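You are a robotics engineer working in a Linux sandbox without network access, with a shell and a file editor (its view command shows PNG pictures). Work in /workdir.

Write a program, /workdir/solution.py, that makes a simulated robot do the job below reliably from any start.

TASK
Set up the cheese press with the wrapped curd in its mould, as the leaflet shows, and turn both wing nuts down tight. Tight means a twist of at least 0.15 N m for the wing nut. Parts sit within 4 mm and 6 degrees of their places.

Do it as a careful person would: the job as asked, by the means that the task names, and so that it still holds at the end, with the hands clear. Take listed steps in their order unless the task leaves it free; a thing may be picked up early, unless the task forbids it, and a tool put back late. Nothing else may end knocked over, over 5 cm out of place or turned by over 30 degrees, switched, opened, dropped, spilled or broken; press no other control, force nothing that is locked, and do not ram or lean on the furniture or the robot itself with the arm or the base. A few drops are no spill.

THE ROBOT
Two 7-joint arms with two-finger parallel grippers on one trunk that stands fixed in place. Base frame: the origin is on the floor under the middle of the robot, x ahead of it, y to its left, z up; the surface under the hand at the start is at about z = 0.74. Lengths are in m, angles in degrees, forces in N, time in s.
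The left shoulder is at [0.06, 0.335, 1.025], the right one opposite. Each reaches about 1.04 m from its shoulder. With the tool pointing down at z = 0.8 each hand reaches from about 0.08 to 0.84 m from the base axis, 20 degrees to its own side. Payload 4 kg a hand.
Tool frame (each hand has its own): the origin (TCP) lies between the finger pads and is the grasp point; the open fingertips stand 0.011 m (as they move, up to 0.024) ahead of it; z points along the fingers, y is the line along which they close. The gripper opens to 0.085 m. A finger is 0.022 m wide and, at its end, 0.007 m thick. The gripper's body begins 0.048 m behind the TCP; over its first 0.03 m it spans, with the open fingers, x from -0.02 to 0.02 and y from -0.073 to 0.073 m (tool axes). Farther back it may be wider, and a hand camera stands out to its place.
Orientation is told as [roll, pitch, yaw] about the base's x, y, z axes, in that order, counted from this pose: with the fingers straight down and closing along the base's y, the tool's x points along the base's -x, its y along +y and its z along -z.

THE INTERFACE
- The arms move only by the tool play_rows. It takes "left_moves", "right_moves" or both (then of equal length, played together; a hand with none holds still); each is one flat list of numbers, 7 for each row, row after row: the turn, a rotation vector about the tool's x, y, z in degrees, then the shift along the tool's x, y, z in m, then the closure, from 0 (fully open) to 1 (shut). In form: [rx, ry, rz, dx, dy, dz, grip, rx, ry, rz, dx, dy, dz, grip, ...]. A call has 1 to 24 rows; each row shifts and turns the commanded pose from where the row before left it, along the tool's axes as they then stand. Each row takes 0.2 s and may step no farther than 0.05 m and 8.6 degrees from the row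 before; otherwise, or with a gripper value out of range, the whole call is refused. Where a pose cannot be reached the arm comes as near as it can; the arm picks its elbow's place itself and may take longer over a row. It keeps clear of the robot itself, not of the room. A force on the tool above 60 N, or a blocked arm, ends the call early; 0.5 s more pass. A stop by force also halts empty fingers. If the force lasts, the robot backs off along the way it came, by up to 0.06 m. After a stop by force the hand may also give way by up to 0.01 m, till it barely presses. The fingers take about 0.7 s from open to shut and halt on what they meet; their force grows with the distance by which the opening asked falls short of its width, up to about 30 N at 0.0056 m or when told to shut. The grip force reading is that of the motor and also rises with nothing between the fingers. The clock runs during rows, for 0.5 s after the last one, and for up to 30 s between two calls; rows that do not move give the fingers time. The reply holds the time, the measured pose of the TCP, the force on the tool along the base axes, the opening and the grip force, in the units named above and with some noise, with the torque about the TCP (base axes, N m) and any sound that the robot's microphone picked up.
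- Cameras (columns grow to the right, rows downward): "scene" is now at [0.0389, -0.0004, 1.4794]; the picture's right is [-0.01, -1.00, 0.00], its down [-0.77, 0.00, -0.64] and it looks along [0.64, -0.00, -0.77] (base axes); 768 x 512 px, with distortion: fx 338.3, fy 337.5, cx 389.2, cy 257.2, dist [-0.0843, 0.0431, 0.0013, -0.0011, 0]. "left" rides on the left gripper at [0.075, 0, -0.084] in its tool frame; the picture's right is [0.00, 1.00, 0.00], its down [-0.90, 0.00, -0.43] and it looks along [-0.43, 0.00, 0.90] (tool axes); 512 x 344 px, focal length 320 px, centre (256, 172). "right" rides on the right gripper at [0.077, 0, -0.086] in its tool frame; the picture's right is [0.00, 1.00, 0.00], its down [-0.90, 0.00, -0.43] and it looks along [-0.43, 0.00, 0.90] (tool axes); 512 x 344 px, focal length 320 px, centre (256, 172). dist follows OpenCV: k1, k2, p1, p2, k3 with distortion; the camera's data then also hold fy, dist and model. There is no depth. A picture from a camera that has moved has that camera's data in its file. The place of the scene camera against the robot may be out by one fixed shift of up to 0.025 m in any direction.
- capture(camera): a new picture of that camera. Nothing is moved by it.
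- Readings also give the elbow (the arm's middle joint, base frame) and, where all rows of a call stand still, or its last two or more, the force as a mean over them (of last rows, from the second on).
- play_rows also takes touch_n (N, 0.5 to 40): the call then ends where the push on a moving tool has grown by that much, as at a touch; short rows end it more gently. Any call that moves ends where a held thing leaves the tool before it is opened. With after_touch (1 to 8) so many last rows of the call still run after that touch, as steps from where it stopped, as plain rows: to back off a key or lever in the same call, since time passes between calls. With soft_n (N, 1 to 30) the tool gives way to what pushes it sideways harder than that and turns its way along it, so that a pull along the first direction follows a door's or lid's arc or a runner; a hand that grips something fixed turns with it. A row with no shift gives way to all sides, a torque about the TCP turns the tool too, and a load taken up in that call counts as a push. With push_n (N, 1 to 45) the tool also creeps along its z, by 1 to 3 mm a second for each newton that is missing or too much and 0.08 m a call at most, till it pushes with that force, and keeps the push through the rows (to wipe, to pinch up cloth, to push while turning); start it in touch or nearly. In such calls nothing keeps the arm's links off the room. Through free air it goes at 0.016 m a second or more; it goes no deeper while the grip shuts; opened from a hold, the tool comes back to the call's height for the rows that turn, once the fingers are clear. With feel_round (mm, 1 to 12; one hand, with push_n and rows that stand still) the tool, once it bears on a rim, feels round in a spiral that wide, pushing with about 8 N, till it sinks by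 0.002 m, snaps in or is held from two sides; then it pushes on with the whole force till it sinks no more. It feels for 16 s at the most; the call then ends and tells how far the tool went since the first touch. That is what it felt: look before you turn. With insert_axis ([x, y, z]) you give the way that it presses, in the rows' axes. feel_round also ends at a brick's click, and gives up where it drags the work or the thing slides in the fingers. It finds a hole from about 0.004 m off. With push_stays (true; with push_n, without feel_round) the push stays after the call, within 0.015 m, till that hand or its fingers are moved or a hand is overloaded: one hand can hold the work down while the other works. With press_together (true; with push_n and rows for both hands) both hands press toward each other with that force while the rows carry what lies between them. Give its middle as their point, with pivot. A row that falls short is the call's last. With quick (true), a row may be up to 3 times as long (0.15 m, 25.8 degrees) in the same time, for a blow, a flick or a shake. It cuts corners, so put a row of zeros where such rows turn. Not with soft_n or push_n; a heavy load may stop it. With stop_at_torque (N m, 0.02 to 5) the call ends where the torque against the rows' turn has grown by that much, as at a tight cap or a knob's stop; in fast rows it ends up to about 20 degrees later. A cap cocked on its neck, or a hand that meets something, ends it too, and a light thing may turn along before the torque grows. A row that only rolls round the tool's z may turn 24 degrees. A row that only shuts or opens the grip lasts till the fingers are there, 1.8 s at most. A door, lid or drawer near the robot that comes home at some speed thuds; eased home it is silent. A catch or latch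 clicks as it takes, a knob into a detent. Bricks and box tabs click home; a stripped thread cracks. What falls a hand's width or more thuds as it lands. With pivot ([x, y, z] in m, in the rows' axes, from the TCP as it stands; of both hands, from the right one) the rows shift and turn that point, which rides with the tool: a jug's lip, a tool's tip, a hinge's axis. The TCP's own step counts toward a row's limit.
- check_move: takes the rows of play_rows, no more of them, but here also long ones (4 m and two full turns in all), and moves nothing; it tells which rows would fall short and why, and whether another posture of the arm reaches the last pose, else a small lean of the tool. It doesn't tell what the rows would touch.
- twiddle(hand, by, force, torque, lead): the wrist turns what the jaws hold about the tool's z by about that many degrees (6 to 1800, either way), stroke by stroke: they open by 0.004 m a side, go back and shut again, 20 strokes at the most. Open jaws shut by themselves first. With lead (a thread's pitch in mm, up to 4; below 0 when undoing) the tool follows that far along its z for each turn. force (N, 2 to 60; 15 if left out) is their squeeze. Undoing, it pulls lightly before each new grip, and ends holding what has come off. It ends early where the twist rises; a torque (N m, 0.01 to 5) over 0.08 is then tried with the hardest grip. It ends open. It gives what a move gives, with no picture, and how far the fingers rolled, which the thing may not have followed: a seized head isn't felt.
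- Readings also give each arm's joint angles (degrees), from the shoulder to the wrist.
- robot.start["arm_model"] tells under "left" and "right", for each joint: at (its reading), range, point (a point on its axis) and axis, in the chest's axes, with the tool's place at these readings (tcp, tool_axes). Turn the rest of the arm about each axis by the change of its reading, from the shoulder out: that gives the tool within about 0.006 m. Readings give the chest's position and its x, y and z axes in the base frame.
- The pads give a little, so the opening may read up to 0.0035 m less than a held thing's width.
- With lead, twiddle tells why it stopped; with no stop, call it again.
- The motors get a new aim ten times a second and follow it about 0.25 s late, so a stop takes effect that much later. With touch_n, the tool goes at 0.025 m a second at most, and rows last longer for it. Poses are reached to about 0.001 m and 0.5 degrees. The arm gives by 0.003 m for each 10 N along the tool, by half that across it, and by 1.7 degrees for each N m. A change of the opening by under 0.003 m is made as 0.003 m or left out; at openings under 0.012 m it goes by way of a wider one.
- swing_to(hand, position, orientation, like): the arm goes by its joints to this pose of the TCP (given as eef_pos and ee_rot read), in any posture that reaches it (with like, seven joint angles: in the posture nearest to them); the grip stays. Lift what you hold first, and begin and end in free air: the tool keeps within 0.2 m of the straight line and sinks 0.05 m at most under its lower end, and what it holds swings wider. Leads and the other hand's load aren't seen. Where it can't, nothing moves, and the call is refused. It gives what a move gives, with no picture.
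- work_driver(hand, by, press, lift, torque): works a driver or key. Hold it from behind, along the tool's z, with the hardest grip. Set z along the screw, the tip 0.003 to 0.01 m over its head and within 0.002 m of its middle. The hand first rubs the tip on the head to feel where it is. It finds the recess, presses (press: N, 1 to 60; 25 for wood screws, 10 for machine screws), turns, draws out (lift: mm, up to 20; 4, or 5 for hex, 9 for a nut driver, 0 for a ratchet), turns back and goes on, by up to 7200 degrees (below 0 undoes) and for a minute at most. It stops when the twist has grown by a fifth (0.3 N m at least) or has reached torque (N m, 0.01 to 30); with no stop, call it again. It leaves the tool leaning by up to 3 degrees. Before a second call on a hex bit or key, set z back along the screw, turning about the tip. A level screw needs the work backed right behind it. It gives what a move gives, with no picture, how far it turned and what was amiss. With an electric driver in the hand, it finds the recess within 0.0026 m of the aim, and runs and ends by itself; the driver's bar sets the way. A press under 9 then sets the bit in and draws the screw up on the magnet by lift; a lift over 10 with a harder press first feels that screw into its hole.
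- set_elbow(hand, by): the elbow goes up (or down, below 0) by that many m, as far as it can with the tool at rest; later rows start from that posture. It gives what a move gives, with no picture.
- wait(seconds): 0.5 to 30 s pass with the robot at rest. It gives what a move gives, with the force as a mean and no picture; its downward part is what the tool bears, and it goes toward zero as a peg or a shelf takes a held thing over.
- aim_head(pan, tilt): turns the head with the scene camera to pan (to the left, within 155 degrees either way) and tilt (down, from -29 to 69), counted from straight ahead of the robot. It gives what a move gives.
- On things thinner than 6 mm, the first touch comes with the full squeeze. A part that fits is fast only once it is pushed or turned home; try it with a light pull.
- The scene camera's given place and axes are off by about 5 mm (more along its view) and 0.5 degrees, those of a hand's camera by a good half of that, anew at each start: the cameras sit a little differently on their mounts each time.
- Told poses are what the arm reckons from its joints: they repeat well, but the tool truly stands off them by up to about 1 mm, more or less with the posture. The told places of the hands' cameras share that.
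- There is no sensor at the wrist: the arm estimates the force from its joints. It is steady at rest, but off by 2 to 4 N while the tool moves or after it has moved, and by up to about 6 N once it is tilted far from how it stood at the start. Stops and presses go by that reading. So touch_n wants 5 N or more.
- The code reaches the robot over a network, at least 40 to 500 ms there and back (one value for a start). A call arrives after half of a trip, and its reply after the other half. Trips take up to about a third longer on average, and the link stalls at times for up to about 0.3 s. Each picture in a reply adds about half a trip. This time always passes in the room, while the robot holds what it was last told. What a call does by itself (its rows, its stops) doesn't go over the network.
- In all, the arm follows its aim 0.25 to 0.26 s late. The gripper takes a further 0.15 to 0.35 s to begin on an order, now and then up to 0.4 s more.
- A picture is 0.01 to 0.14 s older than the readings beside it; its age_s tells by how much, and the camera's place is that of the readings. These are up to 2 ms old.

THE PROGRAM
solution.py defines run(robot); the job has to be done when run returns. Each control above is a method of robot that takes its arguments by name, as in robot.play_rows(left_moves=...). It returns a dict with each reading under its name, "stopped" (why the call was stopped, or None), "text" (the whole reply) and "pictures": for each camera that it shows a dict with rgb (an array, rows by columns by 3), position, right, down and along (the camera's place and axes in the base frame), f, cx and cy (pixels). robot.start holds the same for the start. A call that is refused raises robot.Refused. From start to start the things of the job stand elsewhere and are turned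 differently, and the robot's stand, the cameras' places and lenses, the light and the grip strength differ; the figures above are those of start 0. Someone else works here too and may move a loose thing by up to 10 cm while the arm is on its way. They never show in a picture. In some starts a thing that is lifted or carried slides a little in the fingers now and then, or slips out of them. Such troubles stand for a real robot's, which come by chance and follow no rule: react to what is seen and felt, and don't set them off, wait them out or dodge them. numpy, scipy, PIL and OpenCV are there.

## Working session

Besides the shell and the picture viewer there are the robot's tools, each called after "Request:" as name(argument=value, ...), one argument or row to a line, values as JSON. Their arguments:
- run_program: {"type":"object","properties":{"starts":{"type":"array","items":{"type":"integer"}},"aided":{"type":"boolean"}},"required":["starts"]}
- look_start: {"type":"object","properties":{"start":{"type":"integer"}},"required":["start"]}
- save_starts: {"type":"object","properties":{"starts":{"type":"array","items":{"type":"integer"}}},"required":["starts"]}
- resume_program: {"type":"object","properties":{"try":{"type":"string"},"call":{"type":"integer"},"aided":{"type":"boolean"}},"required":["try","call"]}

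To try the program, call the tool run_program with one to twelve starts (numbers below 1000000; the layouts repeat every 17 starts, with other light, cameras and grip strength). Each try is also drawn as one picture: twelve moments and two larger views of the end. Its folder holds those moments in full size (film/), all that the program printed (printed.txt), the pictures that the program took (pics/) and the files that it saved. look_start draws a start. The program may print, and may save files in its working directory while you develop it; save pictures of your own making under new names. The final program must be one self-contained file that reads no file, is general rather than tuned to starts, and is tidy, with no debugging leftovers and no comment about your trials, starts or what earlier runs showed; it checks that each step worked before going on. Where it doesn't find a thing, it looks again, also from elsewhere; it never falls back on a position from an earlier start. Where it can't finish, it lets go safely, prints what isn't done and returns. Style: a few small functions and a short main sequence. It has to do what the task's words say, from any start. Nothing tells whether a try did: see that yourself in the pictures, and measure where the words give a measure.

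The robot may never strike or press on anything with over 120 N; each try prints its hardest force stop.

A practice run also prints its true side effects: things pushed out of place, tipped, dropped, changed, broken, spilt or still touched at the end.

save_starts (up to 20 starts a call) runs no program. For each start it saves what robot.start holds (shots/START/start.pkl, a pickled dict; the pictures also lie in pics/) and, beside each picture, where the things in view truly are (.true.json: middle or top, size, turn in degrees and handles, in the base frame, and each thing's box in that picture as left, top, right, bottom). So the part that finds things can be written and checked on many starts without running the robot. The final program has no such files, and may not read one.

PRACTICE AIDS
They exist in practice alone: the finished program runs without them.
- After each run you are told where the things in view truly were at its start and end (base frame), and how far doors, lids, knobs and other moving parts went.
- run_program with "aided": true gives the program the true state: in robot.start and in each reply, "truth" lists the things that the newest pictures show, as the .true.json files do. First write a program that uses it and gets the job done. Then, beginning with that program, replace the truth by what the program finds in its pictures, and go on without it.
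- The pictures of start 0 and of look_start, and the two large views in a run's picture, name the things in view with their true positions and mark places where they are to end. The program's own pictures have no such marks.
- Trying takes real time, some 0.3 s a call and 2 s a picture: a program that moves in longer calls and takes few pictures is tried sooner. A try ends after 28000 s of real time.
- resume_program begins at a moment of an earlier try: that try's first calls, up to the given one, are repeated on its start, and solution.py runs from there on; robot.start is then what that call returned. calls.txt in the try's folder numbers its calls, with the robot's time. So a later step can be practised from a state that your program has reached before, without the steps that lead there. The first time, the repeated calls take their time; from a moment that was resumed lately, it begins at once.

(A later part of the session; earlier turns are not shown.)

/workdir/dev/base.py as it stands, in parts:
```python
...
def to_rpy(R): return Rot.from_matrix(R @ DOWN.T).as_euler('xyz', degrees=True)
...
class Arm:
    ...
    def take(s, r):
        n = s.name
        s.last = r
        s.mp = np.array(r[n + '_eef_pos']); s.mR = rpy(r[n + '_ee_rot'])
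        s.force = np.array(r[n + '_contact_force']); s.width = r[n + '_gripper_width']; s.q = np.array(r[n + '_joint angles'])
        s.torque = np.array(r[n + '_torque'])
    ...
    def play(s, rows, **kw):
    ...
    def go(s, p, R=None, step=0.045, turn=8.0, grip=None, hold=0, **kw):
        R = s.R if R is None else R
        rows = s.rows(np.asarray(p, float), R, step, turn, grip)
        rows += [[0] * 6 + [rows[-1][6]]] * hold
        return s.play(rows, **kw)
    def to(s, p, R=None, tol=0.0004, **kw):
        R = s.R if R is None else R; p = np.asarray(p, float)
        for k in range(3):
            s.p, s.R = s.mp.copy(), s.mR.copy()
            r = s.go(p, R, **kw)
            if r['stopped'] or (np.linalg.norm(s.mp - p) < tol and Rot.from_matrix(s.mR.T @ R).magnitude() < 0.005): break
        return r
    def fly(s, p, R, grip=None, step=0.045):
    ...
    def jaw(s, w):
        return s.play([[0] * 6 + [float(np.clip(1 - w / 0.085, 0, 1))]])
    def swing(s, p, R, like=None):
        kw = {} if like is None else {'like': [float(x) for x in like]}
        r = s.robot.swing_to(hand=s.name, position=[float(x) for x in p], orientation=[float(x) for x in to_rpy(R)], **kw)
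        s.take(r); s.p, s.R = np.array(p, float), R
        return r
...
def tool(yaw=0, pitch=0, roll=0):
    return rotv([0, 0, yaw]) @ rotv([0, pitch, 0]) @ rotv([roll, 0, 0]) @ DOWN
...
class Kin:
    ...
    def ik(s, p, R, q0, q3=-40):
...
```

Request:
resume_program(
  try="013_start0",
  call=376,
  aided=true,
)

```text
start 0: the program ran to its end; ended at 688 s after 126 calls; force stops 0; side effects: none; picture: runs/015_start0/film.png
truly, at the start (base frame, m): cheese press base middle [0.632, -0.018, 0.831], turned -87.0 degrees; drip dish middle [0.63, 0.207, 0.758], turned -87.0 degrees; cheese mould middle [0.662, -0.192, 0.782], turned -87.0 degrees; wrapped curd middle [0.495, -0.312, 0.769], turned -176.0 degrees; wooden follower middle [0.468, 0.231, 0.769], turned -164.0 degrees; push block middle [0.473, 0.105, 0.766], turned -175.0 degrees; pressing bar middle [0.518, -0.025, 0.768], turned -87.0 degrees; wing nut middle [0.494, -0.175, 0.758], turned 42.0 degrees; wing nut middle [0.637, -0.291, 0.758], turned -81.0 degrees; teal t-shirt middle [0.608, -0.589, 0.775], its own corners (two of the hem, then the upper outer ends) [[0.633, -0.649, 0.741], [0.586, -0.599, 0.741], [0.619, -0.483, 0.741], [0.648, -0.565, 0.741]], the middle of its top edge [0.63, -0.573, 0.817], 17% lying open; cheese press parts board middle [0.603, -0.02, 0.749], turned -87.0 degrees
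truly, at the end (base frame, m): cheese press base middle [0.345, 0.007, 0.822], turned -87.0 degrees; drip dish middle [0.344, 0.007, 0.775], turned -86.0 degrees; cheese mould middle [0.343, 0.007, 0.803], turned -86.0 degrees; wooden follower middle [0.342, 0.007, 0.836], turned -163.0 degrees; push block middle [0.341, 0.007, 0.847], turned -171.0 degrees; pressing bar middle [0.345, 0.007, 0.873], turned -87.0 degrees; wing nut middle [0.341, 0.085, 0.895], turned -37.0 degrees; cheese press parts board middle [0.603, -0.02, 0.749], turned -87.0 degrees
0 0 [0.749, 0.772]
   fly [  3.  53. -40.  77.  35.  63. -26.] 0.0 69
grip right p [ 0.5807 -0.1105  0.7783] err [-0.3  0.5 -0.1] rot [   0.    -0.1 -159.3] F [-0.1 -0.9  1.3] T [ 0.43 -0.31  0.09] w 0.0181 gf 29.8 q [ 16.   51.7 -12.5  79.2  12.8  50.6 -11.3] stop None t 544.2
   fly [ 32.  36. -40.  82.  23.  71.  76.] 0.0 -129
over right p [0.3452 0.0794 0.9422] err [-0.3 -0.1  0.2] rot [  0.2   0.1 -30.1] F [ 0.2 -0.8  0.1] T [ 0.14 -0.16 -0.11] w 0.0181 gf 29.8 q [ 27.3  39.5 -48.8  83.6  30.4  70.5  70.2] stop None t 553.2
   TRUE nut [0.345, 0.08, 0.924] -29.0 0 [0.913, 0.936]
touch right p [0.3455 0.0794 0.9188] err [ 0.  -0.1 -1.2] rot [  0.1   0.2 -30.1] F [ 1.1  0.  -0.9] T [ 0.03 -0.04  0.01] w 0.0181 gf 30.0 q [ 27.6  41.  -47.8  85.8  31.6  67.3  69.2] stop None t 555.2
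   TRUE nut [0.345, 0.08, 0.901] -29.0 0 [0.889, 0.912]
turn z 0.9185 yaw -120.4 F [-1.6 -1.7  3.8] T [-0.1  -0.31  0.01] w 0.0181 q3,7 -24.0 -8.0 ([0.345, 0.08, 0.901], -120.0, [0.889, 0.912])
turn z 0.9178 yaw 149.9 F [-0.4 -2.9  3.5] T [0.24 0.12 0.18] w 0.0181 q3,7 -0.6 -85.5 ([0.345, 0.08, 0.9], 151.0, [0.889, 0.912])
stroke z 0.9169 yaw 149.4 F [ 0.9 -3.6 -0.5] T [ 0.12 -0.21  0.13] w 0.0181 q3,7 62.0 -52.4 ([0.345, 0.08, 0.9], -29.0, [0.888, 0.911])
stroke z 0.9153 yaw 149.2 F [-0.6 -6.2  0.9] T [0.29 0.03 0.12] w 0.0181 q3,7 62.0 -52.8 ([0.345, 0.081, 0.899], 151.0, [0.887, 0.911])
stroke z 0.9149 yaw 149.7 F [ 0.2 -5.3  0.2] T [ 0.27 -0.05 -0.11] w 0.0181 q3,7 61.8 -52.4 ([0.345, 0.081, 0.898], -30.0, [0.887, 0.91])
stroke z 0.9153 yaw 149.4 F [ 0.4 -5.7 -0.1] T [-0.02  0.04  0.16] w 0.0181 q3,7 62.0 -52.3 ([0.344, 0.082, 0.898], 149.0, [0.886, 0.909])
stroke z 0.9143 yaw 149.5 F [ 1.9 -5.1  0.2] T [-0.15 -0.14  0.09] w 0.0181 q3,7 62.3 -52.4 ([0.343, 0.082, 0.897], -32.0, [0.886, 0.909])
stroke z 0.9145 yaw 149.9 F [-0.3 -4.2 -0.7] T [ 0.26 -0.25 -0.01] w 0.0181 q3,7 62.3 -51.8 ([0.343, 0.083, 0.896], 147.0, [0.885, 0.908])
stroke z 0.9136 yaw 149.5 F [ 0.4 -6.9 -0.4] T [ 0.2   0.02 -0.07] w 0.0181 q3,7 62.4 -52.6 ([0.342, 0.083, 0.896], -34.0, [0.884, 0.907])
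stroke z 0.9124 yaw 149.8 F [ 0.9 -2.   0.7] T [-0.04 -0.09 -0.02] w 0.0181 q3,7 62.0 -51.8 ([0.342, 0.084, 0.895], 145.0, [0.884, 0.907])
stroke z 0.9122 yaw 149.6 F [-0.5 -4.3  1.2] T [ 0.2  -0.07 -0.03] w 0.0181 q3,7 61.8 -51.9 ([0.341, 0.084, 0.895], -37.0, [0.883, 0.906])
   TRUE pressing bar [0.345, 0.007, 0.873] -87.0 0 [0.864, 0.882]
   TRUE cheese press base [0.345, 0.007, 0.822] -87.0 0 [0.74, 0.904]
```

View /workdir/runs/015_start0/film.png

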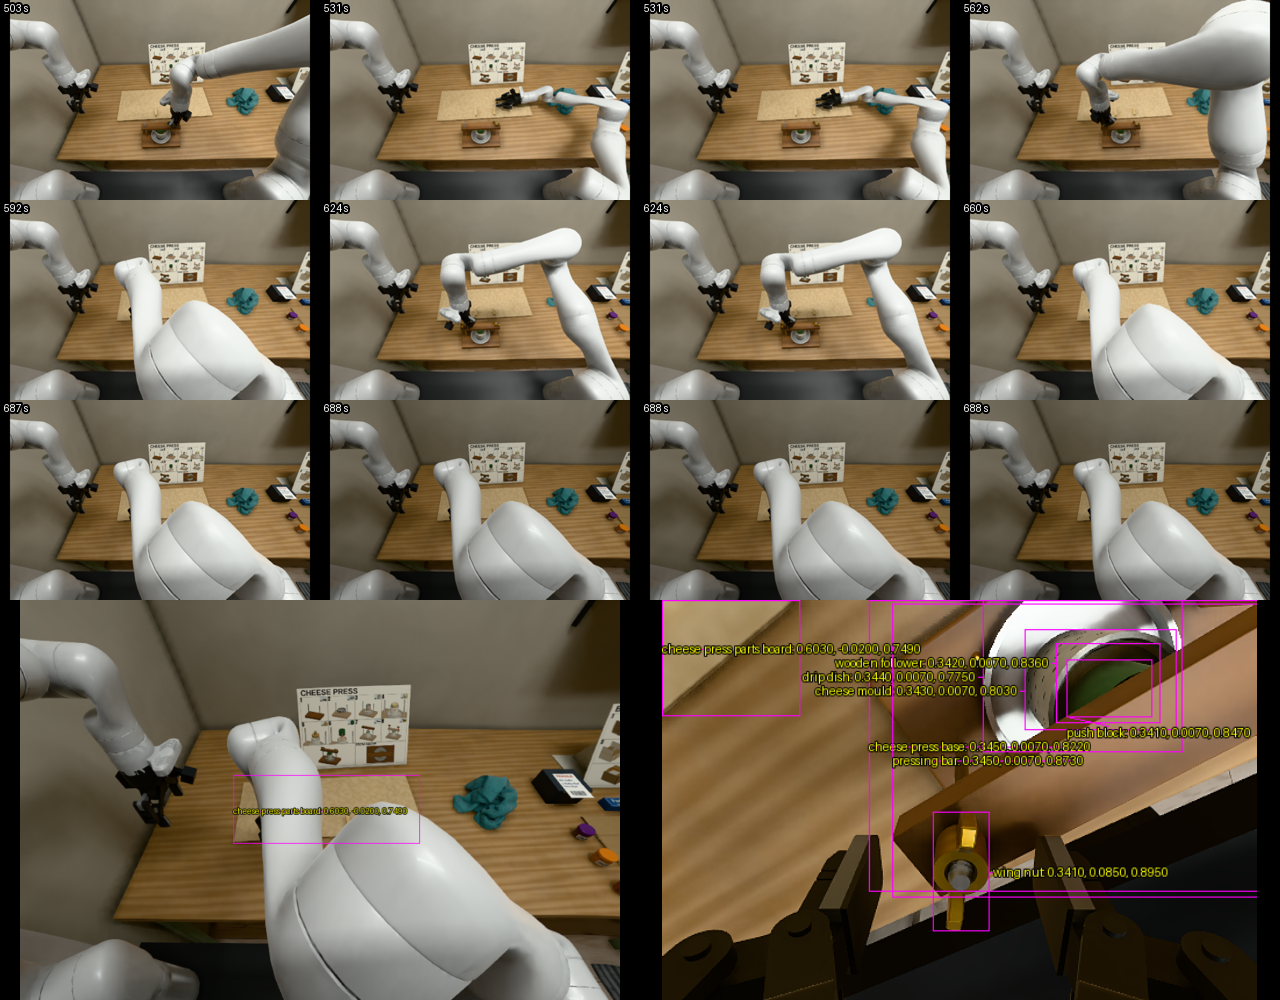

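```bash
cd /workdir; ls runs/015_start0/pics | grep true | head -5; ls runs/015_start0/pics | wc -l; tail -135 runs/015_start0/calls.txt | tr '\n' ';'
```

```text
60
368 503.1 s capture;369 503.5 s capture;370 503.8 s capture;371 505.5 s play_rows;372 506.4 s play_rows;373 507.4 s play_rows;374 508.3 s play_rows;375 508.6 s capture;376 508.9 s capture;377 510.3 s play_rows;378 513.6 s play_rows;379 515.4 s play_rows;380 516.3 s play_rows;381 517.2 s play_rows;382 519.1 s play_rows;383 519.3 s capture;384 520.7 s play_rows;385 525.1 s play_rows;386 527.9 s play_rows;387 529.0 s play_rows;388 531.0 s play_rows;389 532.4 s play_rows;390 533.9 s play_rows;391 536.6 s play_rows;392 536.9 s capture;393 539.5 s play_rows;394 540.6 s play_rows;395 541.6 s play_rows;396 542.5 s play_rows;397 542.7 s capture;398 544.2 s play_rows;399 545.9 s play_rows;400 546.1 s capture;401 550.4 s play_rows;402 551.3 s play_rows;403 552.2 s play_rows;404 553.2 s play_rows;405 553.4 s capture;406 555.2 s play_rows;407 555.5 s capture;408 558.7 s play_rows;409 558.9 s capture;410 562.1 s play_rows;411 562.4 s capture;412 563.8 s play_rows;413 564.0 s capture;414 565.1 s play_rows;415 568.6 s play_rows;416 569.5 s play_rows;417 570.5 s play_rows;418 571.4 s play_rows;419 572.9 s play_rows;420 575.8 s play_rows;421 576.0 s capture;422 577.6 s play_rows;423 577.9 s capture;424 578.9 s play_rows;425 582.0 s play_rows;426 582.9 s play_rows;427 583.9 s play_rows;428 584.8 s play_rows;429 586.5 s play_rows;430 589.5 s play_rows;431 589.7 s capture;432 591.8 s play_rows;433 592.0 s capture;434 593.0 s play_rows;435 596.0 s play_rows;436 596.9 s play_rows;437 597.9 s play_rows;438 598.8 s play_rows;439 600.3 s play_rows;440 603.3 s play_rows;441 603.6 s capture;442 605.6 s play_rows;443 605.9 s capture;444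 606.9 s play_rows;445 610.0 s play_rows;446 610.9 s play_rows;447 611.9 s play_rows;448 612.8 s play_rows;449 614.3 s play_rows;450 617.2 s play_rows;451 617.5 s capture;452 620.0 s play_rows;453 620.2 s capture;454 621.4 s play_rows;455 624.5 s play_rows;456 625.4 s play_rows;457 626.9 s play_rows;458 629.9 s play_rows;459 630.1 s capture;460 632.6 s play_rows;461 632.9 s capture;462 633.9 s play_rows;463 637.0 s play_rows;464 638.0 s play_rows;465 638.9 s play_rows;466 640.6 s play_rows;467 643.6 s play_rows;468 643.9 s capture;469 645.5 s play_rows;470 645.7 s capture;471 646.8 s play_rows;472 649.7 s play_rows;473 650.6 s play_rows;474 651.5 s play_rows;475 652.5 s play_rows;476 654.1 s play_rows;477 657.1 s play_rows;478 657.3 s capture;479 659.6 s play_rows;480 659.8 s capture;481 660.9 s play_rows;482 663.9 s play_rows;483 664.9 s play_rows;484 665.8 s play_rows;485 666.8 s play_rows;486 668.3 s play_rows;487 671.2 s play_rows;488 671.4 s capture;489 673.1 s play_rows;490 673.3 s capture;491 674.3 s play_rows;492 677.4 s play_rows;493 678.4 s play_rows;494 679.3 s play_rows;495 680.2 s play_rows;496 681.8 s play_rows;497 684.7 s play_rows;498 685.0 s capture;499 686.6 s play_rows;500 686.9 s capture;501 687.2 s capture;502 687.5 s capture;
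```

```bash
cd /workdir; cut -c1-420 runs/010_start0/printed.txt | tail -14; tail -12 runs/010_start0/calls.txt
```

```text
       ["right joints allow a turn about the tool's z of: [280.0, -210.0]"]
turn right p [ 0.3505 -0.0757  0.9188] err [0. 0. 0.] rot [  0.2   0.1 159.6] F [-0.6 -4.3  1. ] T [-0.08 -0.33 -0.02] w 0.0181 gf 29.6 q [ 38.8  19.4  -3.  108.6   1.4  52.2 -62.9] stop None t 347.2
       ["right joints allow a turn about the tool's z of: [190.0, -310.0]"]
turn right p [ 0.3514 -0.0756  0.9161] err [0. 0. 0.] rot [-0.2 -0.1 59.6] F [ 0.6 -5.2  5.8] T [ 0.23 -0.11 -0.05] w 0.0181 gf 29.8 q [  56.1   19.8   19.6  109.6   -8.1   51.8 -152.9] stop None t 350.5
       ["right joints allow a turn about the tool's z of: [90.0, -360.0]"]
   TRUE nut [0.351, -0.076, 0.901] -119.0 0 [0.889, 0.912]
   TRUE cheese press base [0.348, 0.002, 0.822] -88.0 0 [0.74, 0.904]
   TRUE nut [0.351, -0.076, 0.901] -119.0 0 [0.889, 0.912]
regrip right p [ 0.3511 -0.0757  0.9145] err [-0.3 -0.1 -1.6] rot [   0.     0.1 -120.3] F [ 2.6 -2.4  0.4] T [ 0.13  0.   -0.05] w 0.0181 gf 29.3 q [ -7.1  52.9 -88.3 107.7  54.7  78.  -36.5] stop None t 359.6
   TRUE nut [0.35, -0.076, 0.901] -120.0 0 [0.889, 0.912]
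twiddle right p [ 0.3493 -0.0763  0.9121] err [-2.1 -0.7 -4. ] rot [-0.2 -0.7 60.2] F [-0.3 -1.   0.6] T [ 0.3  -0.39  0.15] w 0.0281 gf 0.1 q [  83.6   27.4   59.7  111.8  -28.9   56.4 -130.2] stop None t 412.2
       ['left_mean force: [-0.11, 0.5, 0.9]', 'right_mean force: [-0.33, -1.2, 0.57]', 'fingers rolled: 720.0', 'strokes: 5']
   TRUE nut [0.35, -0.076, 0.9] 37.0 0 [0.888, 0.911]
   TRUE cheese press base [0.348, 0.002, 0.822] -88.0 0 [0.74, 0.904]
276 351.5 s capture
277 353.5 s play_rows
278 353.8 s capture
279 354.1 s capture
280 358.0 s play_rows
281 359.6 s play_rows
282 359.8 s capture
283 360.1 s capture
284 412.2 s twiddle
285 412.5 s capture
286 412.8 s capture
287 413.2 s capture
```

```bash
cd /workdir
cat > dev/e12.py <<'EOF'
def see(robot, p):
    T = robot.capture(camera='right')['truth']
    ts = [t for t in T if t['name'] == 'wing nut']
    t = min(ts, key=lambda t: np.linalg.norm(np.array(t['centre']) - p))
    o = {k['name'].split()[-1]: (k['centre'], k['yaw'], k['tilt']) for k in T if k['name'] in ('cheese press base', 'pressing bar', 'push block')}
    return t, o
def extra(A):
    x = [l for l in A.last['text'].split('\n') if not any(k in l for k in ('_eef', '_ee_', '_contact', '_torque:', '_gripper', '_joint', '_elbow', 'chest', 'head pan', 'clock', 'allow', 'mean force'))]
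    if x: print('      ', x)
def brief(A, tag, to):
    t, o = to; y = to_rpy(A.mR)[2]
    print(tag, 'yaw', round(y, 1), 'lag', round((t['yaw'] - y + 90) % 180 - 90), 'F', A.force, 'Tz', A.torque[2], 'w', A.width, t['centre'], t['foot_top_z'][0], o); extra(A)
def run(robot):
    L, A = Arm(robot, 'left'), Arm(robot, 'right')
    rods = [np.array([0.341, 0.085, 0.9105]), np.array([0.349, -0.071, 0.9105])]
    A.go(A.mp + 0.05 * up); q, e = A.kin.ik(A.mp, tool(-120), A.q); A.swing(A.mp, tool(-120), like=q)
    for s in range(10):
        rod = rods[s % 2]
        A.to(A.mp * [1, 1, 0] + 0.96 * up); A.fly(rod + 0.05 * up, tool(-120))
        t, o = see(robot, rod); yaw = (t['yaw'] + 125) % 180 - 125
        rod[:2] = t['centre'][:2]; rod[2] = t['foot_top_z'][0] + 0.0285
        A.fly(rod + 0.05 * up, tool(yaw)); A.to(rod, tool(yaw))
        A.jaw(0.0); brief(A, 'shut %d' % (s % 2), see(robot, rod))
        for k in range(6):
            r = A.play([[0, 0, 5, 0, 0, 0, 1]] * 6, stop_at_torque=0.7); brief(A, 'turn', see(robot, rod))
            if r['stopped']: break
        A.jaw(0.052); brief(A, 'open', see(robot, rod))
        if r['stopped'] and s % 2 == 1: break
EOF
cat dev/base.py dev/e12.py > solution.py
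```

```text
(no output)
```

Request:
resume_program(
  try="015_start0",
  call=502,
  aided=true,
)

```text
start 0: the program ran to its end; ended at 855 s after 137 calls; force stops 0; side effects: none; picture: runs/016_start0/film.png
truly, at the start (base frame, m): cheese press base middle [0.632, -0.018, 0.831], turned -87.0 degrees; drip dish middle [0.63, 0.207, 0.758], turned -87.0 degrees; cheese mould middle [0.662, -0.192, 0.782], turned -87.0 degrees; wrapped curd middle [0.495, -0.312, 0.769], turned -176.0 degrees; wooden follower middle [0.468, 0.231, 0.769], turned -164.0 degrees; push block middle [0.473, 0.105, 0.766], turned -175.0 degrees; pressing bar middle [0.518, -0.025, 0.768], turned -87.0 degrees; wing nut middle [0.494, -0.175, 0.758], turned 42.0 degrees; wing nut middle [0.637, -0.291, 0.758], turned -81.0 degrees; teal t-shirt middle [0.608, -0.589, 0.775], its own corners (two of the hem, then the upper outer ends) [[0.633, -0.649, 0.741], [0.586, -0.599, 0.741], [0.619, -0.483, 0.741], [0.648, -0.565, 0.741]], the middle of its top edge [0.63, -0.573, 0.817], 17% lying open; cheese press parts board middle [0.603, -0.02, 0.749], turned -87.0 degrees
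truly, at the end (base frame, m): cheese press base middle [0.371, 0.007, 0.822], turned -109.0 degrees; drip dish middle [0.371, 0.007, 0.775], turned -107.0 degrees; cheese mould middle [0.37, 0.008, 0.803], turned -107.0 degrees; wooden follower middle [0.369, 0.008, 0.836], turned 175.0 degrees; push block middle [0.369, 0.009, 0.847], turned 168.0 degrees; pressing bar middle [0.372, 0.007, 0.873], turned -109.0 degrees; wing nut middle [0.397, 0.08, 0.893], turned -88.0 degrees; wing nut middle [0.346, -0.067, 0.893], turned -137.0 degrees; cheese press parts board middle [0.603, -0.02, 0.749], turned -87.0 degrees
71.  81.] 0.0 -96
shut 0 yaw -23.8 lag 0 F [ 0.  -1.7 -0.2] Tz -0.08 w 0.0181 [0.341, 0.085, 0.893] 0.882 {'base': ([0.344, 0.007, 0.822], -88.0, 0), 'block': ([0.341, 0.008, 0.847], -171.0, 0), 'bar': ([0.344, 0.007, 0.873], -87.0, 0)}
turn yaw -53.5 lag 24 F [ 1.1 -1.4  0.2] Tz 0.27 w 0.0166 [0.341, 0.085, 0.893] 0.882 {'base': ([0.344, 0.007, 0.822], -88.0, 0), 'block': ([0.341, 0.008, 0.847], -171.0, 0), 'bar': ([0.344, 0.007, 0.873], -87.0, 0)}
turn yaw -83.3 lag 26 F [ 0.8 -0.2  0.4] Tz -0.09 w 0.017 [0.341, 0.085, 0.893] 0.882 {'base': ([0.344, 0.007, 0.822], -88.0, 0), 'bar': ([0.344, 0.007, 0.873], -87.0, 0)}
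turn yaw -93.3 lag 26 F [ 0.5 -0.3 -0.2] Tz 0.14 w 0.017 [0.341, 0.085, 0.893] 0.882 {'base': ([0.344, 0.007, 0.822], -88.0, 0), 'block': ([0.341, 0.008, 0.847], -171.0, 0), 'bar': ([0.344, 0.007, 0.873], -87.0, 0)}
       ['stopped in row 3 (right hand): the torque grew by the amount asked; the commanded pose is now the measured one']
open yaw -93.1 lag 26 F [ 0.6  0.  -0.2] Tz 0.05 w 0.0522 [0.341, 0.085, 0.893] 0.882 {'base': ([0.344, 0.007, 0.822], -88.0, 0), 'block': ([0.341, 0.008, 0.847], -171.0, 0), 'bar': ([0.344, 0.007, 0.873], -87.0, 0)}
   fly [ 12.  21. -40. 103.  15.  61.   3.] 0.0 27
   fly [ 12.  21. -40. 103.  15.  61.  28.] 0.0 -25
shut 1 yaw -95.0 lag 0 F [ 1.3 -1.1  0.8] Tz 0.04 w 0.0181 [0.347, -0.071, 0.893] 0.882 {'base': ([0.344, 0.007, 0.822], -88.0, 0), 'block': ([0.341, 0.008, 0.847], -171.0, 0), 'bar': ([0.344, 0.007, 0.873], -87.0, 0)}
turn yaw -124.1 lag 28 F [ 1.1 -3.2  1.8] Tz 0.4 w 0.017 [0.347, -0.071, 0.893] 0.882 {'base': ([0.344, 0.007, 0.822], -88.0, 0), 'block': ([0.34, 0.008, 0.847], -171.0, 0), 'bar': ([0.344, 0.007, 0.873], -88.0, 0)}
turn yaw -154.2 lag 29 F [-1.6  1.6  0.6] Tz 0.58 w 0.0178 [0.347, -0.068, 0.893] 0.882 {'base': ([0.367, 0.007, 0.822], -105.0, 0), 'block': ([0.364, 0.009, 0.847], 172.0, 0), 'bar': ([0.367, 0.008, 0.873], -105.0, 0)}
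turn yaw -165.1 lag 28 F [-1.3  0.   0.1] Tz 0.33 w 0.017 [0.346, -0.067, 0.893] 0.882 {'base': ([0.371, 0.007, 0.822], -109.0, 0), 'block': ([0.369, 0.009, 0.847], 168.0, 0), 'bar': ([0.372, 0.007, 0.873], -109.0, 0)}
       ['stopped in row 3 (right hand): the torque grew by the amount asked; the commanded pose is now the measured one']
open yaw -165.5 lag 28 F [-0.2 -0.1  0.2] Tz 0.05 w 0.0525 [0.346, -0.067, 0.893] 0.882 {'base': ([0.371, 0.007, 0.822], -109.0, 0), 'block': ([0.369, 0.009, 0.847], 168.0, 0), 'bar': ([0.372, 0.007, 0.873], -109.0, 0)}
```

```bash
cd /workdir; cut -c1-250 runs/016_start0/printed.txt | sed "s/'block'.*//" | head -70; tail -140 runs/016_start0/calls.txt | tr '\n' ';'
```

```text
   fly [ 33.  36. -40.  81.  23.  71. -15.] 0.0 0
   fly [ 33.  36. -40.  81.  23.  71.  81.] 0.0 -96
shut 0 yaw -23.6 lag 0 F [ 0.4 -1.3  0.5] Tz 0.04 w 0.0181 [0.341, 0.085, 0.895] 0.883 {'base': ([0.345, 0.007, 0.822], -87.0, 0), 
turn yaw -53.7 lag 0 F [ 0.4 -0.2  0.3] Tz 0.11 w 0.0181 [0.341, 0.085, 0.895] 0.883 {'base': ([0.345, 0.007, 0.822], -87.0, 0), 
turn yaw -83.6 lag 0 F [ 0.4 -0.2  0.3] Tz 0.28 w 0.0181 [0.341, 0.085, 0.894] 0.883 {'base': ([0.345, 0.007, 0.822], -87.0, 0), 'bar': ([0.345, 0.007, 0.873], -87.0, 0)}
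turn yaw -113.6 lag -1 F [ 3.6 -0.3  0.7] Tz 0.1 w 0.0181 [0.341, 0.085, 0.894] 0.883 {'base': ([0.345, 0.007, 0.822], -87.0, 0), 
turn yaw -143.7 lag 0 F [ 2.9 -0.3  1.3] Tz 0.0 w 0.0181 [0.341, 0.085, 0.894] 0.883 {'base': ([0.345, 0.007, 0.822], -87.0, 0), 
turn yaw -173.8 lag 0 F [ 2.8 -1.8  0.2] Tz 0.11 w 0.0181 [0.341, 0.085, 0.894] 0.883 {'base': ([0.345, 0.007, 0.822], -87.0, 0), 
turn yaw 156.0 lag 0 F [ 3.3 -1.8  0.5] Tz -0.02 w 0.0181 [0.341, 0.085, 0.894] 0.882 {'base': ([0.345, 0.007, 0.822], -87.0, 0), 
open yaw 156.5 lag 0 F [ 0.6 -1.1  0.9] Tz -0.05 w 0.0522 [0.341, 0.085, 0.894] 0.883 {'base': ([0.345, 0.007, 0.822], -87.0, 0), 
   fly [ 12.  21. -40. 103.  15.  61.   3.] 0.0 -84
   fly [ 12.  21. -40. 103.  15.  61.   2.] 0.0 1
shut 1 yaw -121.2 lag 0 F [ 0.8 -2.4  0. ] Tz -0.04 w 0.0181 [0.348, -0.071, 0.894] 0.883 {'base': ([0.344, 0.007, 0.822], -87.0, 0), 
turn yaw -151.1 lag 0 F [ 1.4 -1.6  0.4] Tz 0.07 w 0.0181 [0.348, -0.071, 0.894] 0.883 {'base': ([0.344, 0.007, 0.822], -87.0, 0), 
turn yaw 178.9 lag 0 F [ 3.9 -3.6  0.3] Tz 0.04 w 0.0181 [0.348, -0.071, 0.894] 0.883 {'base': ([0.344, 0.007, 0.822], -87.0, 0), 
turn yaw 149.0 lag 0 F [ 1.8 -3.8  1.3] Tz 0.0 w 0.0181 [0.348, -0.071, 0.894] 0.882 {'base': ([0.344, 0.007, 0.822], -87.0, 0), 
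turn yaw 118.7 lag 0 F [ 0.3 -6.3  1.9] Tz 0.06 w 0.0181 [0.348, -0.071, 0.894] 0.882 {'base': ([0.344, 0.007, 0.822], -87.0, 0), 
turn yaw 88.8 lag 0 F [ 1.8 -5.   0.5] Tz 0.05 w 0.0181 [0.348, -0.071, 0.894] 0.882 {'base': ([0.344, 0.007, 0.822], -87.0, 0), 'bar': ([0.344, 0.007, 0.873], -87.0, 0)}
turn yaw 59.0 lag 1 F [-0.5 -5.5  2.1] Tz 0.14 w 0.0181 [0.348, -0.071, 0.894] 0.882 {'base': ([0.344, 0.007, 0.822], -87.0, 0), 
open yaw 59.0 lag 1 F [ 0.5 -1.1  0.8] Tz 0.12 w 0.0522 [0.348, -0.071, 0.894] 0.882 {'base': ([0.344, 0.007, 0.822], -87.0, 0), 'bar': ([0.344, 0.007, 0.873], -87.0, 0)}
   fly [ 33.  36. -40.  81.  23.  71. -15.] 0.0 -181
   fly [ 33.  36. -40.  81.  23.  71.  81.] 0.0 -96
shut 0 yaw -23.9 lag -1 F [-1.1 -2.7  0.3] Tz -0.09 w 0.0181 [0.341, 0.085, 0.894] 0.882 {'base': ([0.344, 0.007, 0.822], -88.0, 0), 
turn yaw -54.1 lag -1 F [-0.7 -3.1  1.1] Tz -0.03 w 0.0181 [0.341, 0.085, 0.894] 0.882 {'base': ([0.344, 0.007, 0.822], -88.0, 0), 
turn yaw -83.9 lag 0 F [ 0.  -2.1  1.2] Tz 0.12 w 0.0181 [0.341, 0.085, 0.894] 0.882 {'base': ([0.344, 0.007, 0.822], -88.0, 0), 'bar': ([0.344, 0.007, 0.873], -87.0, 0)}
turn yaw -113.9 lag 0 F [-0.1 -1.4  0.4] Tz -0.09 w 0.0181 [0.341, 0.085, 0.894] 0.882 {'base': ([0.344, 0.007, 0.822], -88.0, 0), 
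turn yaw -144.2 lag -1 F [-0.2 -4.1 -0.1] Tz 0.08 w 0.0181 [0.341, 0.085, 0.894] 0.882 {'base': ([0.344, 0.007, 0.822], -88.0, 0), 
turn yaw -174.2 lag 0 F [ 1.9 -3.5  1.1] Tz 0.17 w 0.0181 [0.341, 0.085, 0.893] 0.882 {'base': ([0.344, 0.007, 0.822], -88.0, 0), 
turn yaw 155.9 lag 0 F [ 1.  -3.3  0.6] Tz 0.13 w 0.0181 [0.341, 0.085, 0.893] 0.882 {'base': ([0.344, 0.007, 0.822], -88.0, 0), 
open yaw 155.9 lag 0 F [ 0.8 -0.7 -0.3] Tz 0.11 w 0.0522 [0.341, 0.085, 0.893] 0.882 {'base': ([0.344, 0.007, 0.822], -88.0, 0), 
   fly [ 12.  21. -40. 103.  15.  61.   3.] 0.0 -84
   fly [ 12.  21. -40. 103.  15.  61.   3.] 0.0 0
shut 1 yaw -120.2 lag 0 F [ 0.7 -1.2  1.1] Tz -0.11 w 0.0181 [0.347, -0.071, 0.894] 0.882 {'base': ([0.344, 0.007, 0.822], -88.0, 0), 
turn yaw -150.2 lag 0 F [ 1.7 -3.4  1.4] Tz 0.21 w 0.0181 [0.347, -0.071, 0.894] 0.882 {'base': ([0.344, 0.007, 0.822], -88.0, 0), 
turn yaw 179.7 lag 0 F [ 1.9 -3.6  0.6] Tz 0.13 w 0.0181 [0.347, -0.071, 0.893] 0.882 {'base': ([0.344, 0.007, 0.822], -88.0, 0), 
turn yaw 150.0 lag 0 F [ 0.1 -4.4  1.4] Tz -0.02 w 0.0181 [0.347, -0.071, 0.893] 0.882 {'base': ([0.344, 0.007, 0.822], -88.0, 0), 
turn yaw 119.7 lag 0 F [ 0.  -5.5  1.2] Tz 0.04 w 0.0181 [0.347, -0.071, 0.893] 0.882 {'base': ([0.344, 0.007, 0.822], -88.0, 0), 
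turn yaw 89.6 lag 19 F [-0.8 -2.1  2.2] Tz -0.28 w 0.0166 [0.347, -0.071, 0.893] 0.882 {'base': ([0.344, 0.007, 0.822], -88.0, 0), 'bar': ([0.344, 0.007, 0.873], -87.0, 0)}
turn yaw 60.4 lag 25 F [ 1.1 -0.5 -0.1] Tz 0.08 w 0.0166 [0.347, -0.071, 0.893] 0.882 {'base': ([0.344, 0.007, 0.822], -88.0, 0), 
open yaw 59.8 lag 25 F [ 1.  -0.4  0.1] Tz -0.1 w 0.0522 [0.347, -0.071, 0.893] 0.882 {'base': ([0.344, 0.007, 0.822], -88.0, 0), 'bar': ([0.344, 0.007, 0.873], -87.0, 0)}
   fly [ 33.  36. -40.  81.  23.  71. -15.] 0.0 -180
   fly [ 33.  36. -40.  81.  23.  71.  81.] 0.0 -96
shut 0 yaw -23.8 lag 0 F [ 0.  -1.7 -0.2] Tz -0.08 w 0.0181 [0.341, 0.085, 0.893] 0.882 {'base': ([0.344, 0.007, 0.822], -88.0, 0), 
turn yaw -53.5 lag 24 F [ 1.1 -1.4  0.2] Tz 0.27 w 0.0166 [0.341, 0.085, 0.893] 0.882 {'base': ([0.344, 0.007, 0.822], -88.0, 0), 
turn yaw -83.3 lag 26 F [ 0.8 -0.2  0.4] Tz -0.09 w 0.017 [0.341, 0.085, 0.893] 0.882 {'base': ([0.344, 0.007, 0.822], -88.0, 0), 'bar': ([0.344, 0.007, 0.873], -87.0, 0)}
turn yaw -93.3 lag 26 F [ 0.5 -0.3 -0.2] Tz 0.14 w 0.017 [0.341, 0.085, 0.893] 0.882 {'base': ([0.344, 0.007, 0.822], -88.0, 0), 
       ['stopped in row 3 (right hand): the torque grew by the amount asked; the commanded pose is now the measured one']
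open yaw -93.1 lag 26 F [ 0.6  0.  -0.2] Tz 0.05 w 0.0522 [0.341, 0.085, 0.893] 0.882 {'base': ([0.344, 0.007, 0.822], -88.0, 0), 
   fly [ 12.  21. -40. 103.  15.  61.   3.] 0.0 27
   fly [ 12.  21. -40. 103.  15.  61.  28.] 0.0 -25
shut 1 yaw -95.0 lag 0 F [ 1.3 -1.1  0.8] Tz 0.04 w 0.0181 [0.347, -0.071, 0.893] 0.882 {'base': ([0.344, 0.007, 0.822], -88.0, 0), 
turn yaw -124.1 lag 28 F [ 1.1 -3.2  1.8] Tz 0.4 w 0.017 [0.347, -0.071, 0.893] 0.882 {'base': ([0.344, 0.007, 0.822], -88.0, 0), 
turn yaw -154.2 lag 29 F [-1.6  1.6  0.6] Tz 0.58 w 0.0178 [0.347, -0.068, 0.893] 0.882 {'base': ([0.367, 0.007, 0.822], -105.0, 0), 
turn yaw -165.1 lag 28 F [-1.3  0.   0.1] Tz 0.33 w 0.017 [0.346, -0.067, 0.893] 0.882 {'base': ([0.371, 0.007, 0.822], -109.0, 0), 
       ['stopped in row 3 (right hand): the torque grew by the amount asked; the commanded pose is now the measured one']
open yaw -165.5 lag 28 F [-0.2 -0.1  0.2] Tz 0.05 w 0.0525 [0.346, -0.067, 0.893] 0.882 {'base': ([0.371, 0.007, 0.822], -109.0, 0), 
500 686.9 s capture;501 687.2 s capture;502 687.5 s capture;503 689.0 s play_rows;504 694.4 s swing_to;505 695.4 s play_rows;506 696.3 s play_rows;507 697.2 s play_rows;508 698.2 s play_rows;509 698.5 s capture;510 701.9 s play_rows;511 703.0 s play_rows;512 704.1 s play_rows;513 705.0 s play_rows;514 706.5 s play_rows;515 706.7 s capture;516 708.8 s play_rows;517 709.0 s capture;518 711.1 s play_rows;519 711.3 s capture;520 713.4 s play_rows;521 713.6 s capture;522 715.7 s play_rows;523 715.9 s capture;524 718.0 s play_rows;525 718.2 s capture;526 720.2 s play_rows;527 720.5 s capture;528 722.2 s play_rows;529 722.4 s capture;530 723.9 s play_rows;531 726.8 s play_rows;532 727.0 s capture;533 728.0 s play_rows;534 729.2 s play_rows;535 730.1 s play_rows;536 731.0 s play_rows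;537 732.6 s play_rows;538 732.8 s capture;539 734.9 s play_rows;540 735.1 s capture;541 737.2 s play_rows;542 737.4 s capture;543 739.5 s play_rows;544 739.7 s capture;545 741.7 s play_rows;546 742.0 s capture;547 744.0 s play_rows;548 744.2 s capture;549 746.3 s play_rows;550 746.5 s capture;551 748.4 s play_rows;552 748.6 s capture;553 750.1 s play_rows;554 751.0 s play_rows;555 751.9 s play_rows;556 757.3 s play_rows;557 757.5 s capture;558 760.8 s play_rows;559 761.9 s play_rows;560 762.8 s play_rows;561 763.8 s play_rows;562 765.3 s play_rows;563 765.5 s capture;564 767.5 s play_rows;565 767.8 s capture;566 769.8 s play_rows;567 770.1 s capture;568 772.1 s play_rows;569 772.4 s capture;570 774.4 s play_rows;571 774.6 s capture;572 776.7 s play_rows;573 777.0 s capture;574 779.0 s play_rows;575 779.3 s capture;576 781.2 s play_rows;577 781.4 s capture;578 782.8 s play_rows;579 783.7 s play_rows;580 784.6 s play_rows;581 787.6 s play_rows;582 787.8 s capture;583 788.9 s play_rows;584 790.0 s play_rows;585 791.0 s play_rows;586 792.5 s play_rows;587 792.7 s capture;588 794.8 s play_rows;589 795.0 s capture;590 797.0 s play_rows;591 797.2 s capture;592 799.3 s play_rows;593 799.5 s capture;594 801.6 s play_rows;595 801.8 s capture;596 804.0 s play_rows;597 804.2 s capture;598 806.7 s play_rows;599 806.9 s capture;600 808.7 s play_rows;601 808.9 s capture;602 810.3 s play_rows;603 811.3 s play_rows;604 812.2 s play_rows;605 817.5 s play_rows;606 817.8 s capture;607 821.2 s play_rows;608 822.3 s play_rows;609 823.3 s play_rows;610 824.2 s play_rows;611 825.7 s play_rows;612 826.0 s capture;613 828.0 s play_rows;614 828.2 s capture;615 830.4 s play_rows;616 830.6 s capture;617 832.2 s play_rows;618 832.4 s capture;619 834.1 s play_rows;620 834.3 s capture;621 835.7 s play_rows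;622 836.6 s play_rows;623 837.6 s play_rows;624 839.2 s play_rows;625 839.5 s capture;626 841.1 s play_rows;627 842.2 s play_rows;628 843.2 s play_rows;629 844.1 s play_rows;630 845.7 s play_rows;631 845.9 s capture;632 848.0 s play_rows;633 848.2 s capture;634 851.0 s play_rows;635 851.2 s capture;636 853.0 s play_rows;637 853.2 s capture;638 854.7 s play_rows;639 854.9 s capture;
```

```bash
cd /workdir
python - <<'EOF'
s=open('/workdir/dev/e12.py').read()
s=s[:s.index('def run(robot)')]
s+='''
def twist(A, n=8):
    T = []
    for i in range(n): A.take(A.robot.wait(seconds=0.5)); T.append(A.torque[2])
    print('     Tz', np.array(T), 'mean %.3f' % np.mean(T))
def run(robot):
    L, A = Arm(robot, 'left'), Arm(robot, 'right'); A.grip = 1.0
    rod = np.array([0.347, -0.071, 0.9105])
    twist(A)
    for k in range(6):
        A.play([[0, 0, 5, 0, 0, 0, 1]] * 2); brief(A, 'turn', see(robot, rod)); twist(A)
    A.jaw(0.052); twist(A)
    A.fly(A.mp, tool(-95)); twist(A); A.jaw(0); brief(A, 'shut', see(robot, rod)); twist(A)
    for k in range(9):
        A.play([[0, 0, 5, 0, 0, 0, 1]] * 2); t = see(robot, rod); brief(A, 'turn', t); twist(A)
        if abs(t[1]['base'][1] + 88) > 3: break
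    A.jaw(0.052); twist(A)
    rod = np.array([0.341, 0.085, 0.9105])
    A.to(A.mp * [1, 1, 0] + 0.96 * up); A.fly(rod + 0.05 * up, tool(-120))
    t, o = see(robot, rod); yaw = (t['yaw'] + 125) % 180 - 125
    rod[:2] = t['centre'][:2]
    A.fly(rod + 0.05 * up, tool(yaw)); A.to(rod, tool(yaw)); twist(A)
    A.take(robot.twiddle(hand='right', by=120, force=30, lead=1.25, torque=0.2)); brief(A, 'twiddle', see(robot, rod)); print(A.last['text'])
'''
open('/workdir/dev/e13.py','w').write(s)
EOF
cat dev/base.py dev/e13.py > solution.py
```

```text
(no output)
```

Request:
resume_program(
  try="016_start0",
  call=595,
  aided=true,
)

```text
start 0: the program ran to its end; ended at 1047 s after 193 calls; force stops 0; side effects: none; picture: runs/017_start0/film.png
truly, at the start (base frame, m): cheese press base middle [0.632, -0.018, 0.831], turned -87.0 degrees; drip dish middle [0.63, 0.207, 0.758], turned -87.0 degrees; cheese mould middle [0.662, -0.192, 0.782], turned -87.0 degrees; wrapped curd middle [0.495, -0.312, 0.769], turned -176.0 degrees; wooden follower middle [0.468, 0.231, 0.769], turned -164.0 degrees; push block middle [0.473, 0.105, 0.766], turned -175.0 degrees; pressing bar middle [0.518, -0.025, 0.768], turned -87.0 degrees; wing nut middle [0.494, -0.175, 0.758], turned 42.0 degrees; wing nut middle [0.637, -0.291, 0.758], turned -81.0 degrees; teal t-shirt middle [0.608, -0.589, 0.775], its own corners (two of the hem, then the upper outer ends) [[0.633, -0.649, 0.741], [0.586, -0.599, 0.741], [0.619, -0.483, 0.741], [0.648, -0.565, 0.741]], the middle of its top edge [0.63, -0.573, 0.817], 17% lying open; cheese press parts board middle [0.603, -0.02, 0.749], turned -87.0 degrees
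truly, at the end (base frame, m): cheese press base middle [0.362, 0.008, 0.822], turned -101.0 degrees; drip dish middle [0.361, 0.009, 0.775], turned -100.0 degrees; cheese mould middle [0.36, 0.009, 0.803], turned -100.0 degrees; wooden follower middle [0.36, 0.009, 0.836], turned -178.0 degrees; push block middle [0.359, 0.01, 0.847], turned 175.0 degrees; pressing bar middle [0.362, 0.008, 0.873], turned -101.0 degrees; wing nut middle [0.378, 0.085, 0.893], turned -60.0 degrees; wing nut middle [0.347, -0.068, 0.893], turned -138.0 degrees; cheese press parts board middle [0.603, -0.02, 0.749], turned -87.0 degrees
0.5] Tz 0.51 w 0.017 [0.348, -0.069, 0.893] 0.882 {'base': ([0.345, 0.009, 0.822], -88.0, 0), 'block': ([0.341, 0.009, 0.847], -172.0, 0), 'bar': ([0.344, 0.009, 0.873], -88.0, 0)}
     Tz [0.15 0.29 0.14 0.12 0.15 0.01 0.29 0.01] mean 0.145
turn yaw -144.1 lag 29 F [0.6 1.3 0.8] Tz 0.59 w 0.0178 [0.348, -0.07, 0.893] 0.882 {'base': ([0.345, 0.008, 0.822], -88.0, 0), 'block': ([0.341, 0.009, 0.847], -172.0, 0), 'bar': ([0.345, 0.008, 0.873], -88.0, 0)}
     Tz [0.44 0.13 0.27 0.29 0.1  0.03 0.24 0.21] mean 0.214
turn yaw -154.3 lag 29 F [-1.8  2.4  0.7] Tz 0.6 w 0.0178 [0.346, -0.069, 0.893] 0.882 {'base': ([0.348, 0.009, 0.822], -91.0, 0), 'block': ([0.344, 0.01, 0.847], -175.0, 0), 'bar': ([0.348, 0.01, 0.873], -92.0, 0)}
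     Tz [0.55 0.47 0.35 0.52 0.27 0.53 0.29 0.45] mean 0.429
turn yaw -164.6 lag 29 F [ 0.   2.7 -0.1] Tz 0.55 w 0.017 [0.348, -0.068, 0.893] 0.882 {'base': ([0.362, 0.009, 0.822], -100.0, 0), 'block': ([0.358, 0.011, 0.847], 176.0, 0), 'bar': ([0.361, 0.009, 0.873], -101.0, 0)}
     Tz [0.47 0.36 0.43 0.29 0.54 0.27 0.38 0.49] mean 0.404
     Tz [0.12 0.13 0.12 0.12 0.11 0.12 0.11 0.12] mean 0.119
   fly [ 33.  36. -40.  81.  23.  71. -15.] 0.0 -45
   fly [ 31.  39. -40.  76.  25.  74.  50.] 0.0 -61
     Tz [-0.01 -0.01  0.    0.   -0.01 -0.01  0.   -0.01] mean -0.006
twiddle yaw -83.9 lag 24 F [ 0.1 -0.7  1.1] Tz -0.05 w 0.0281 [0.378, 0.085, 0.893] 0.882 {'base': ([0.362, 0.008, 0.822], -101.0, 0), 'bar': ([0.362, 0.008, 0.873], -101.0, 0)}
       ['fingers rolled: 22.0', 'strokes: 2', 'stopped: the twist at the wrist rose to the torque asked for']
clock: 1046.9
left_eef_pos: [0.3995, 0.3484, 1.0003]
left_ee_rot: [0.3, 0.0, 92.1]
left_contact_force: [-0.8, -2.6, 1.1]
left_mean force: [-0.77, -2.68, 1.01]
left_torque: [0.51, -0.44, -0.17]
left_gripper_width: 0.0851
left_gripper_force: 0.1
left_joint angles: [-27.0, 9.4, -27.3, 106.4, 4.6, 65.7, 85.9]
left_elbow: [0.116, 0.3651, 1.4401]
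right_eef_pos: [0.3777, 0.0848, 0.9112]
right_ee_rot: [0.0, 0.2, -83.9]
right_contact_force: [0.1, -0.7, 1.1]
right_mean force: [0.24, -0.56, 1.07]
right_torque: [0.2, -0.12, -0.05]
right_gripper_width: 0.0281
right_gripper_force: 0.0
right_joint angles: [33.5, 39.9, -33.2, 81.6, 22.7, 65.1, 26.0]
right_elbow: [0.2861, -0.188, 1.3499]
chest position: [-0.0, 0.0, 1.0248]
chest axes: [[1.0, 0.0, 0.0], [0.0, 1.0, 0.0], [0.0, 0.0, 1.0]]
head pan, tilt: [-0.3, 50.4]
fingers rolled: 22.0
strokes: 2
stopped: the twist at the wrist rose to the torque asked for
```

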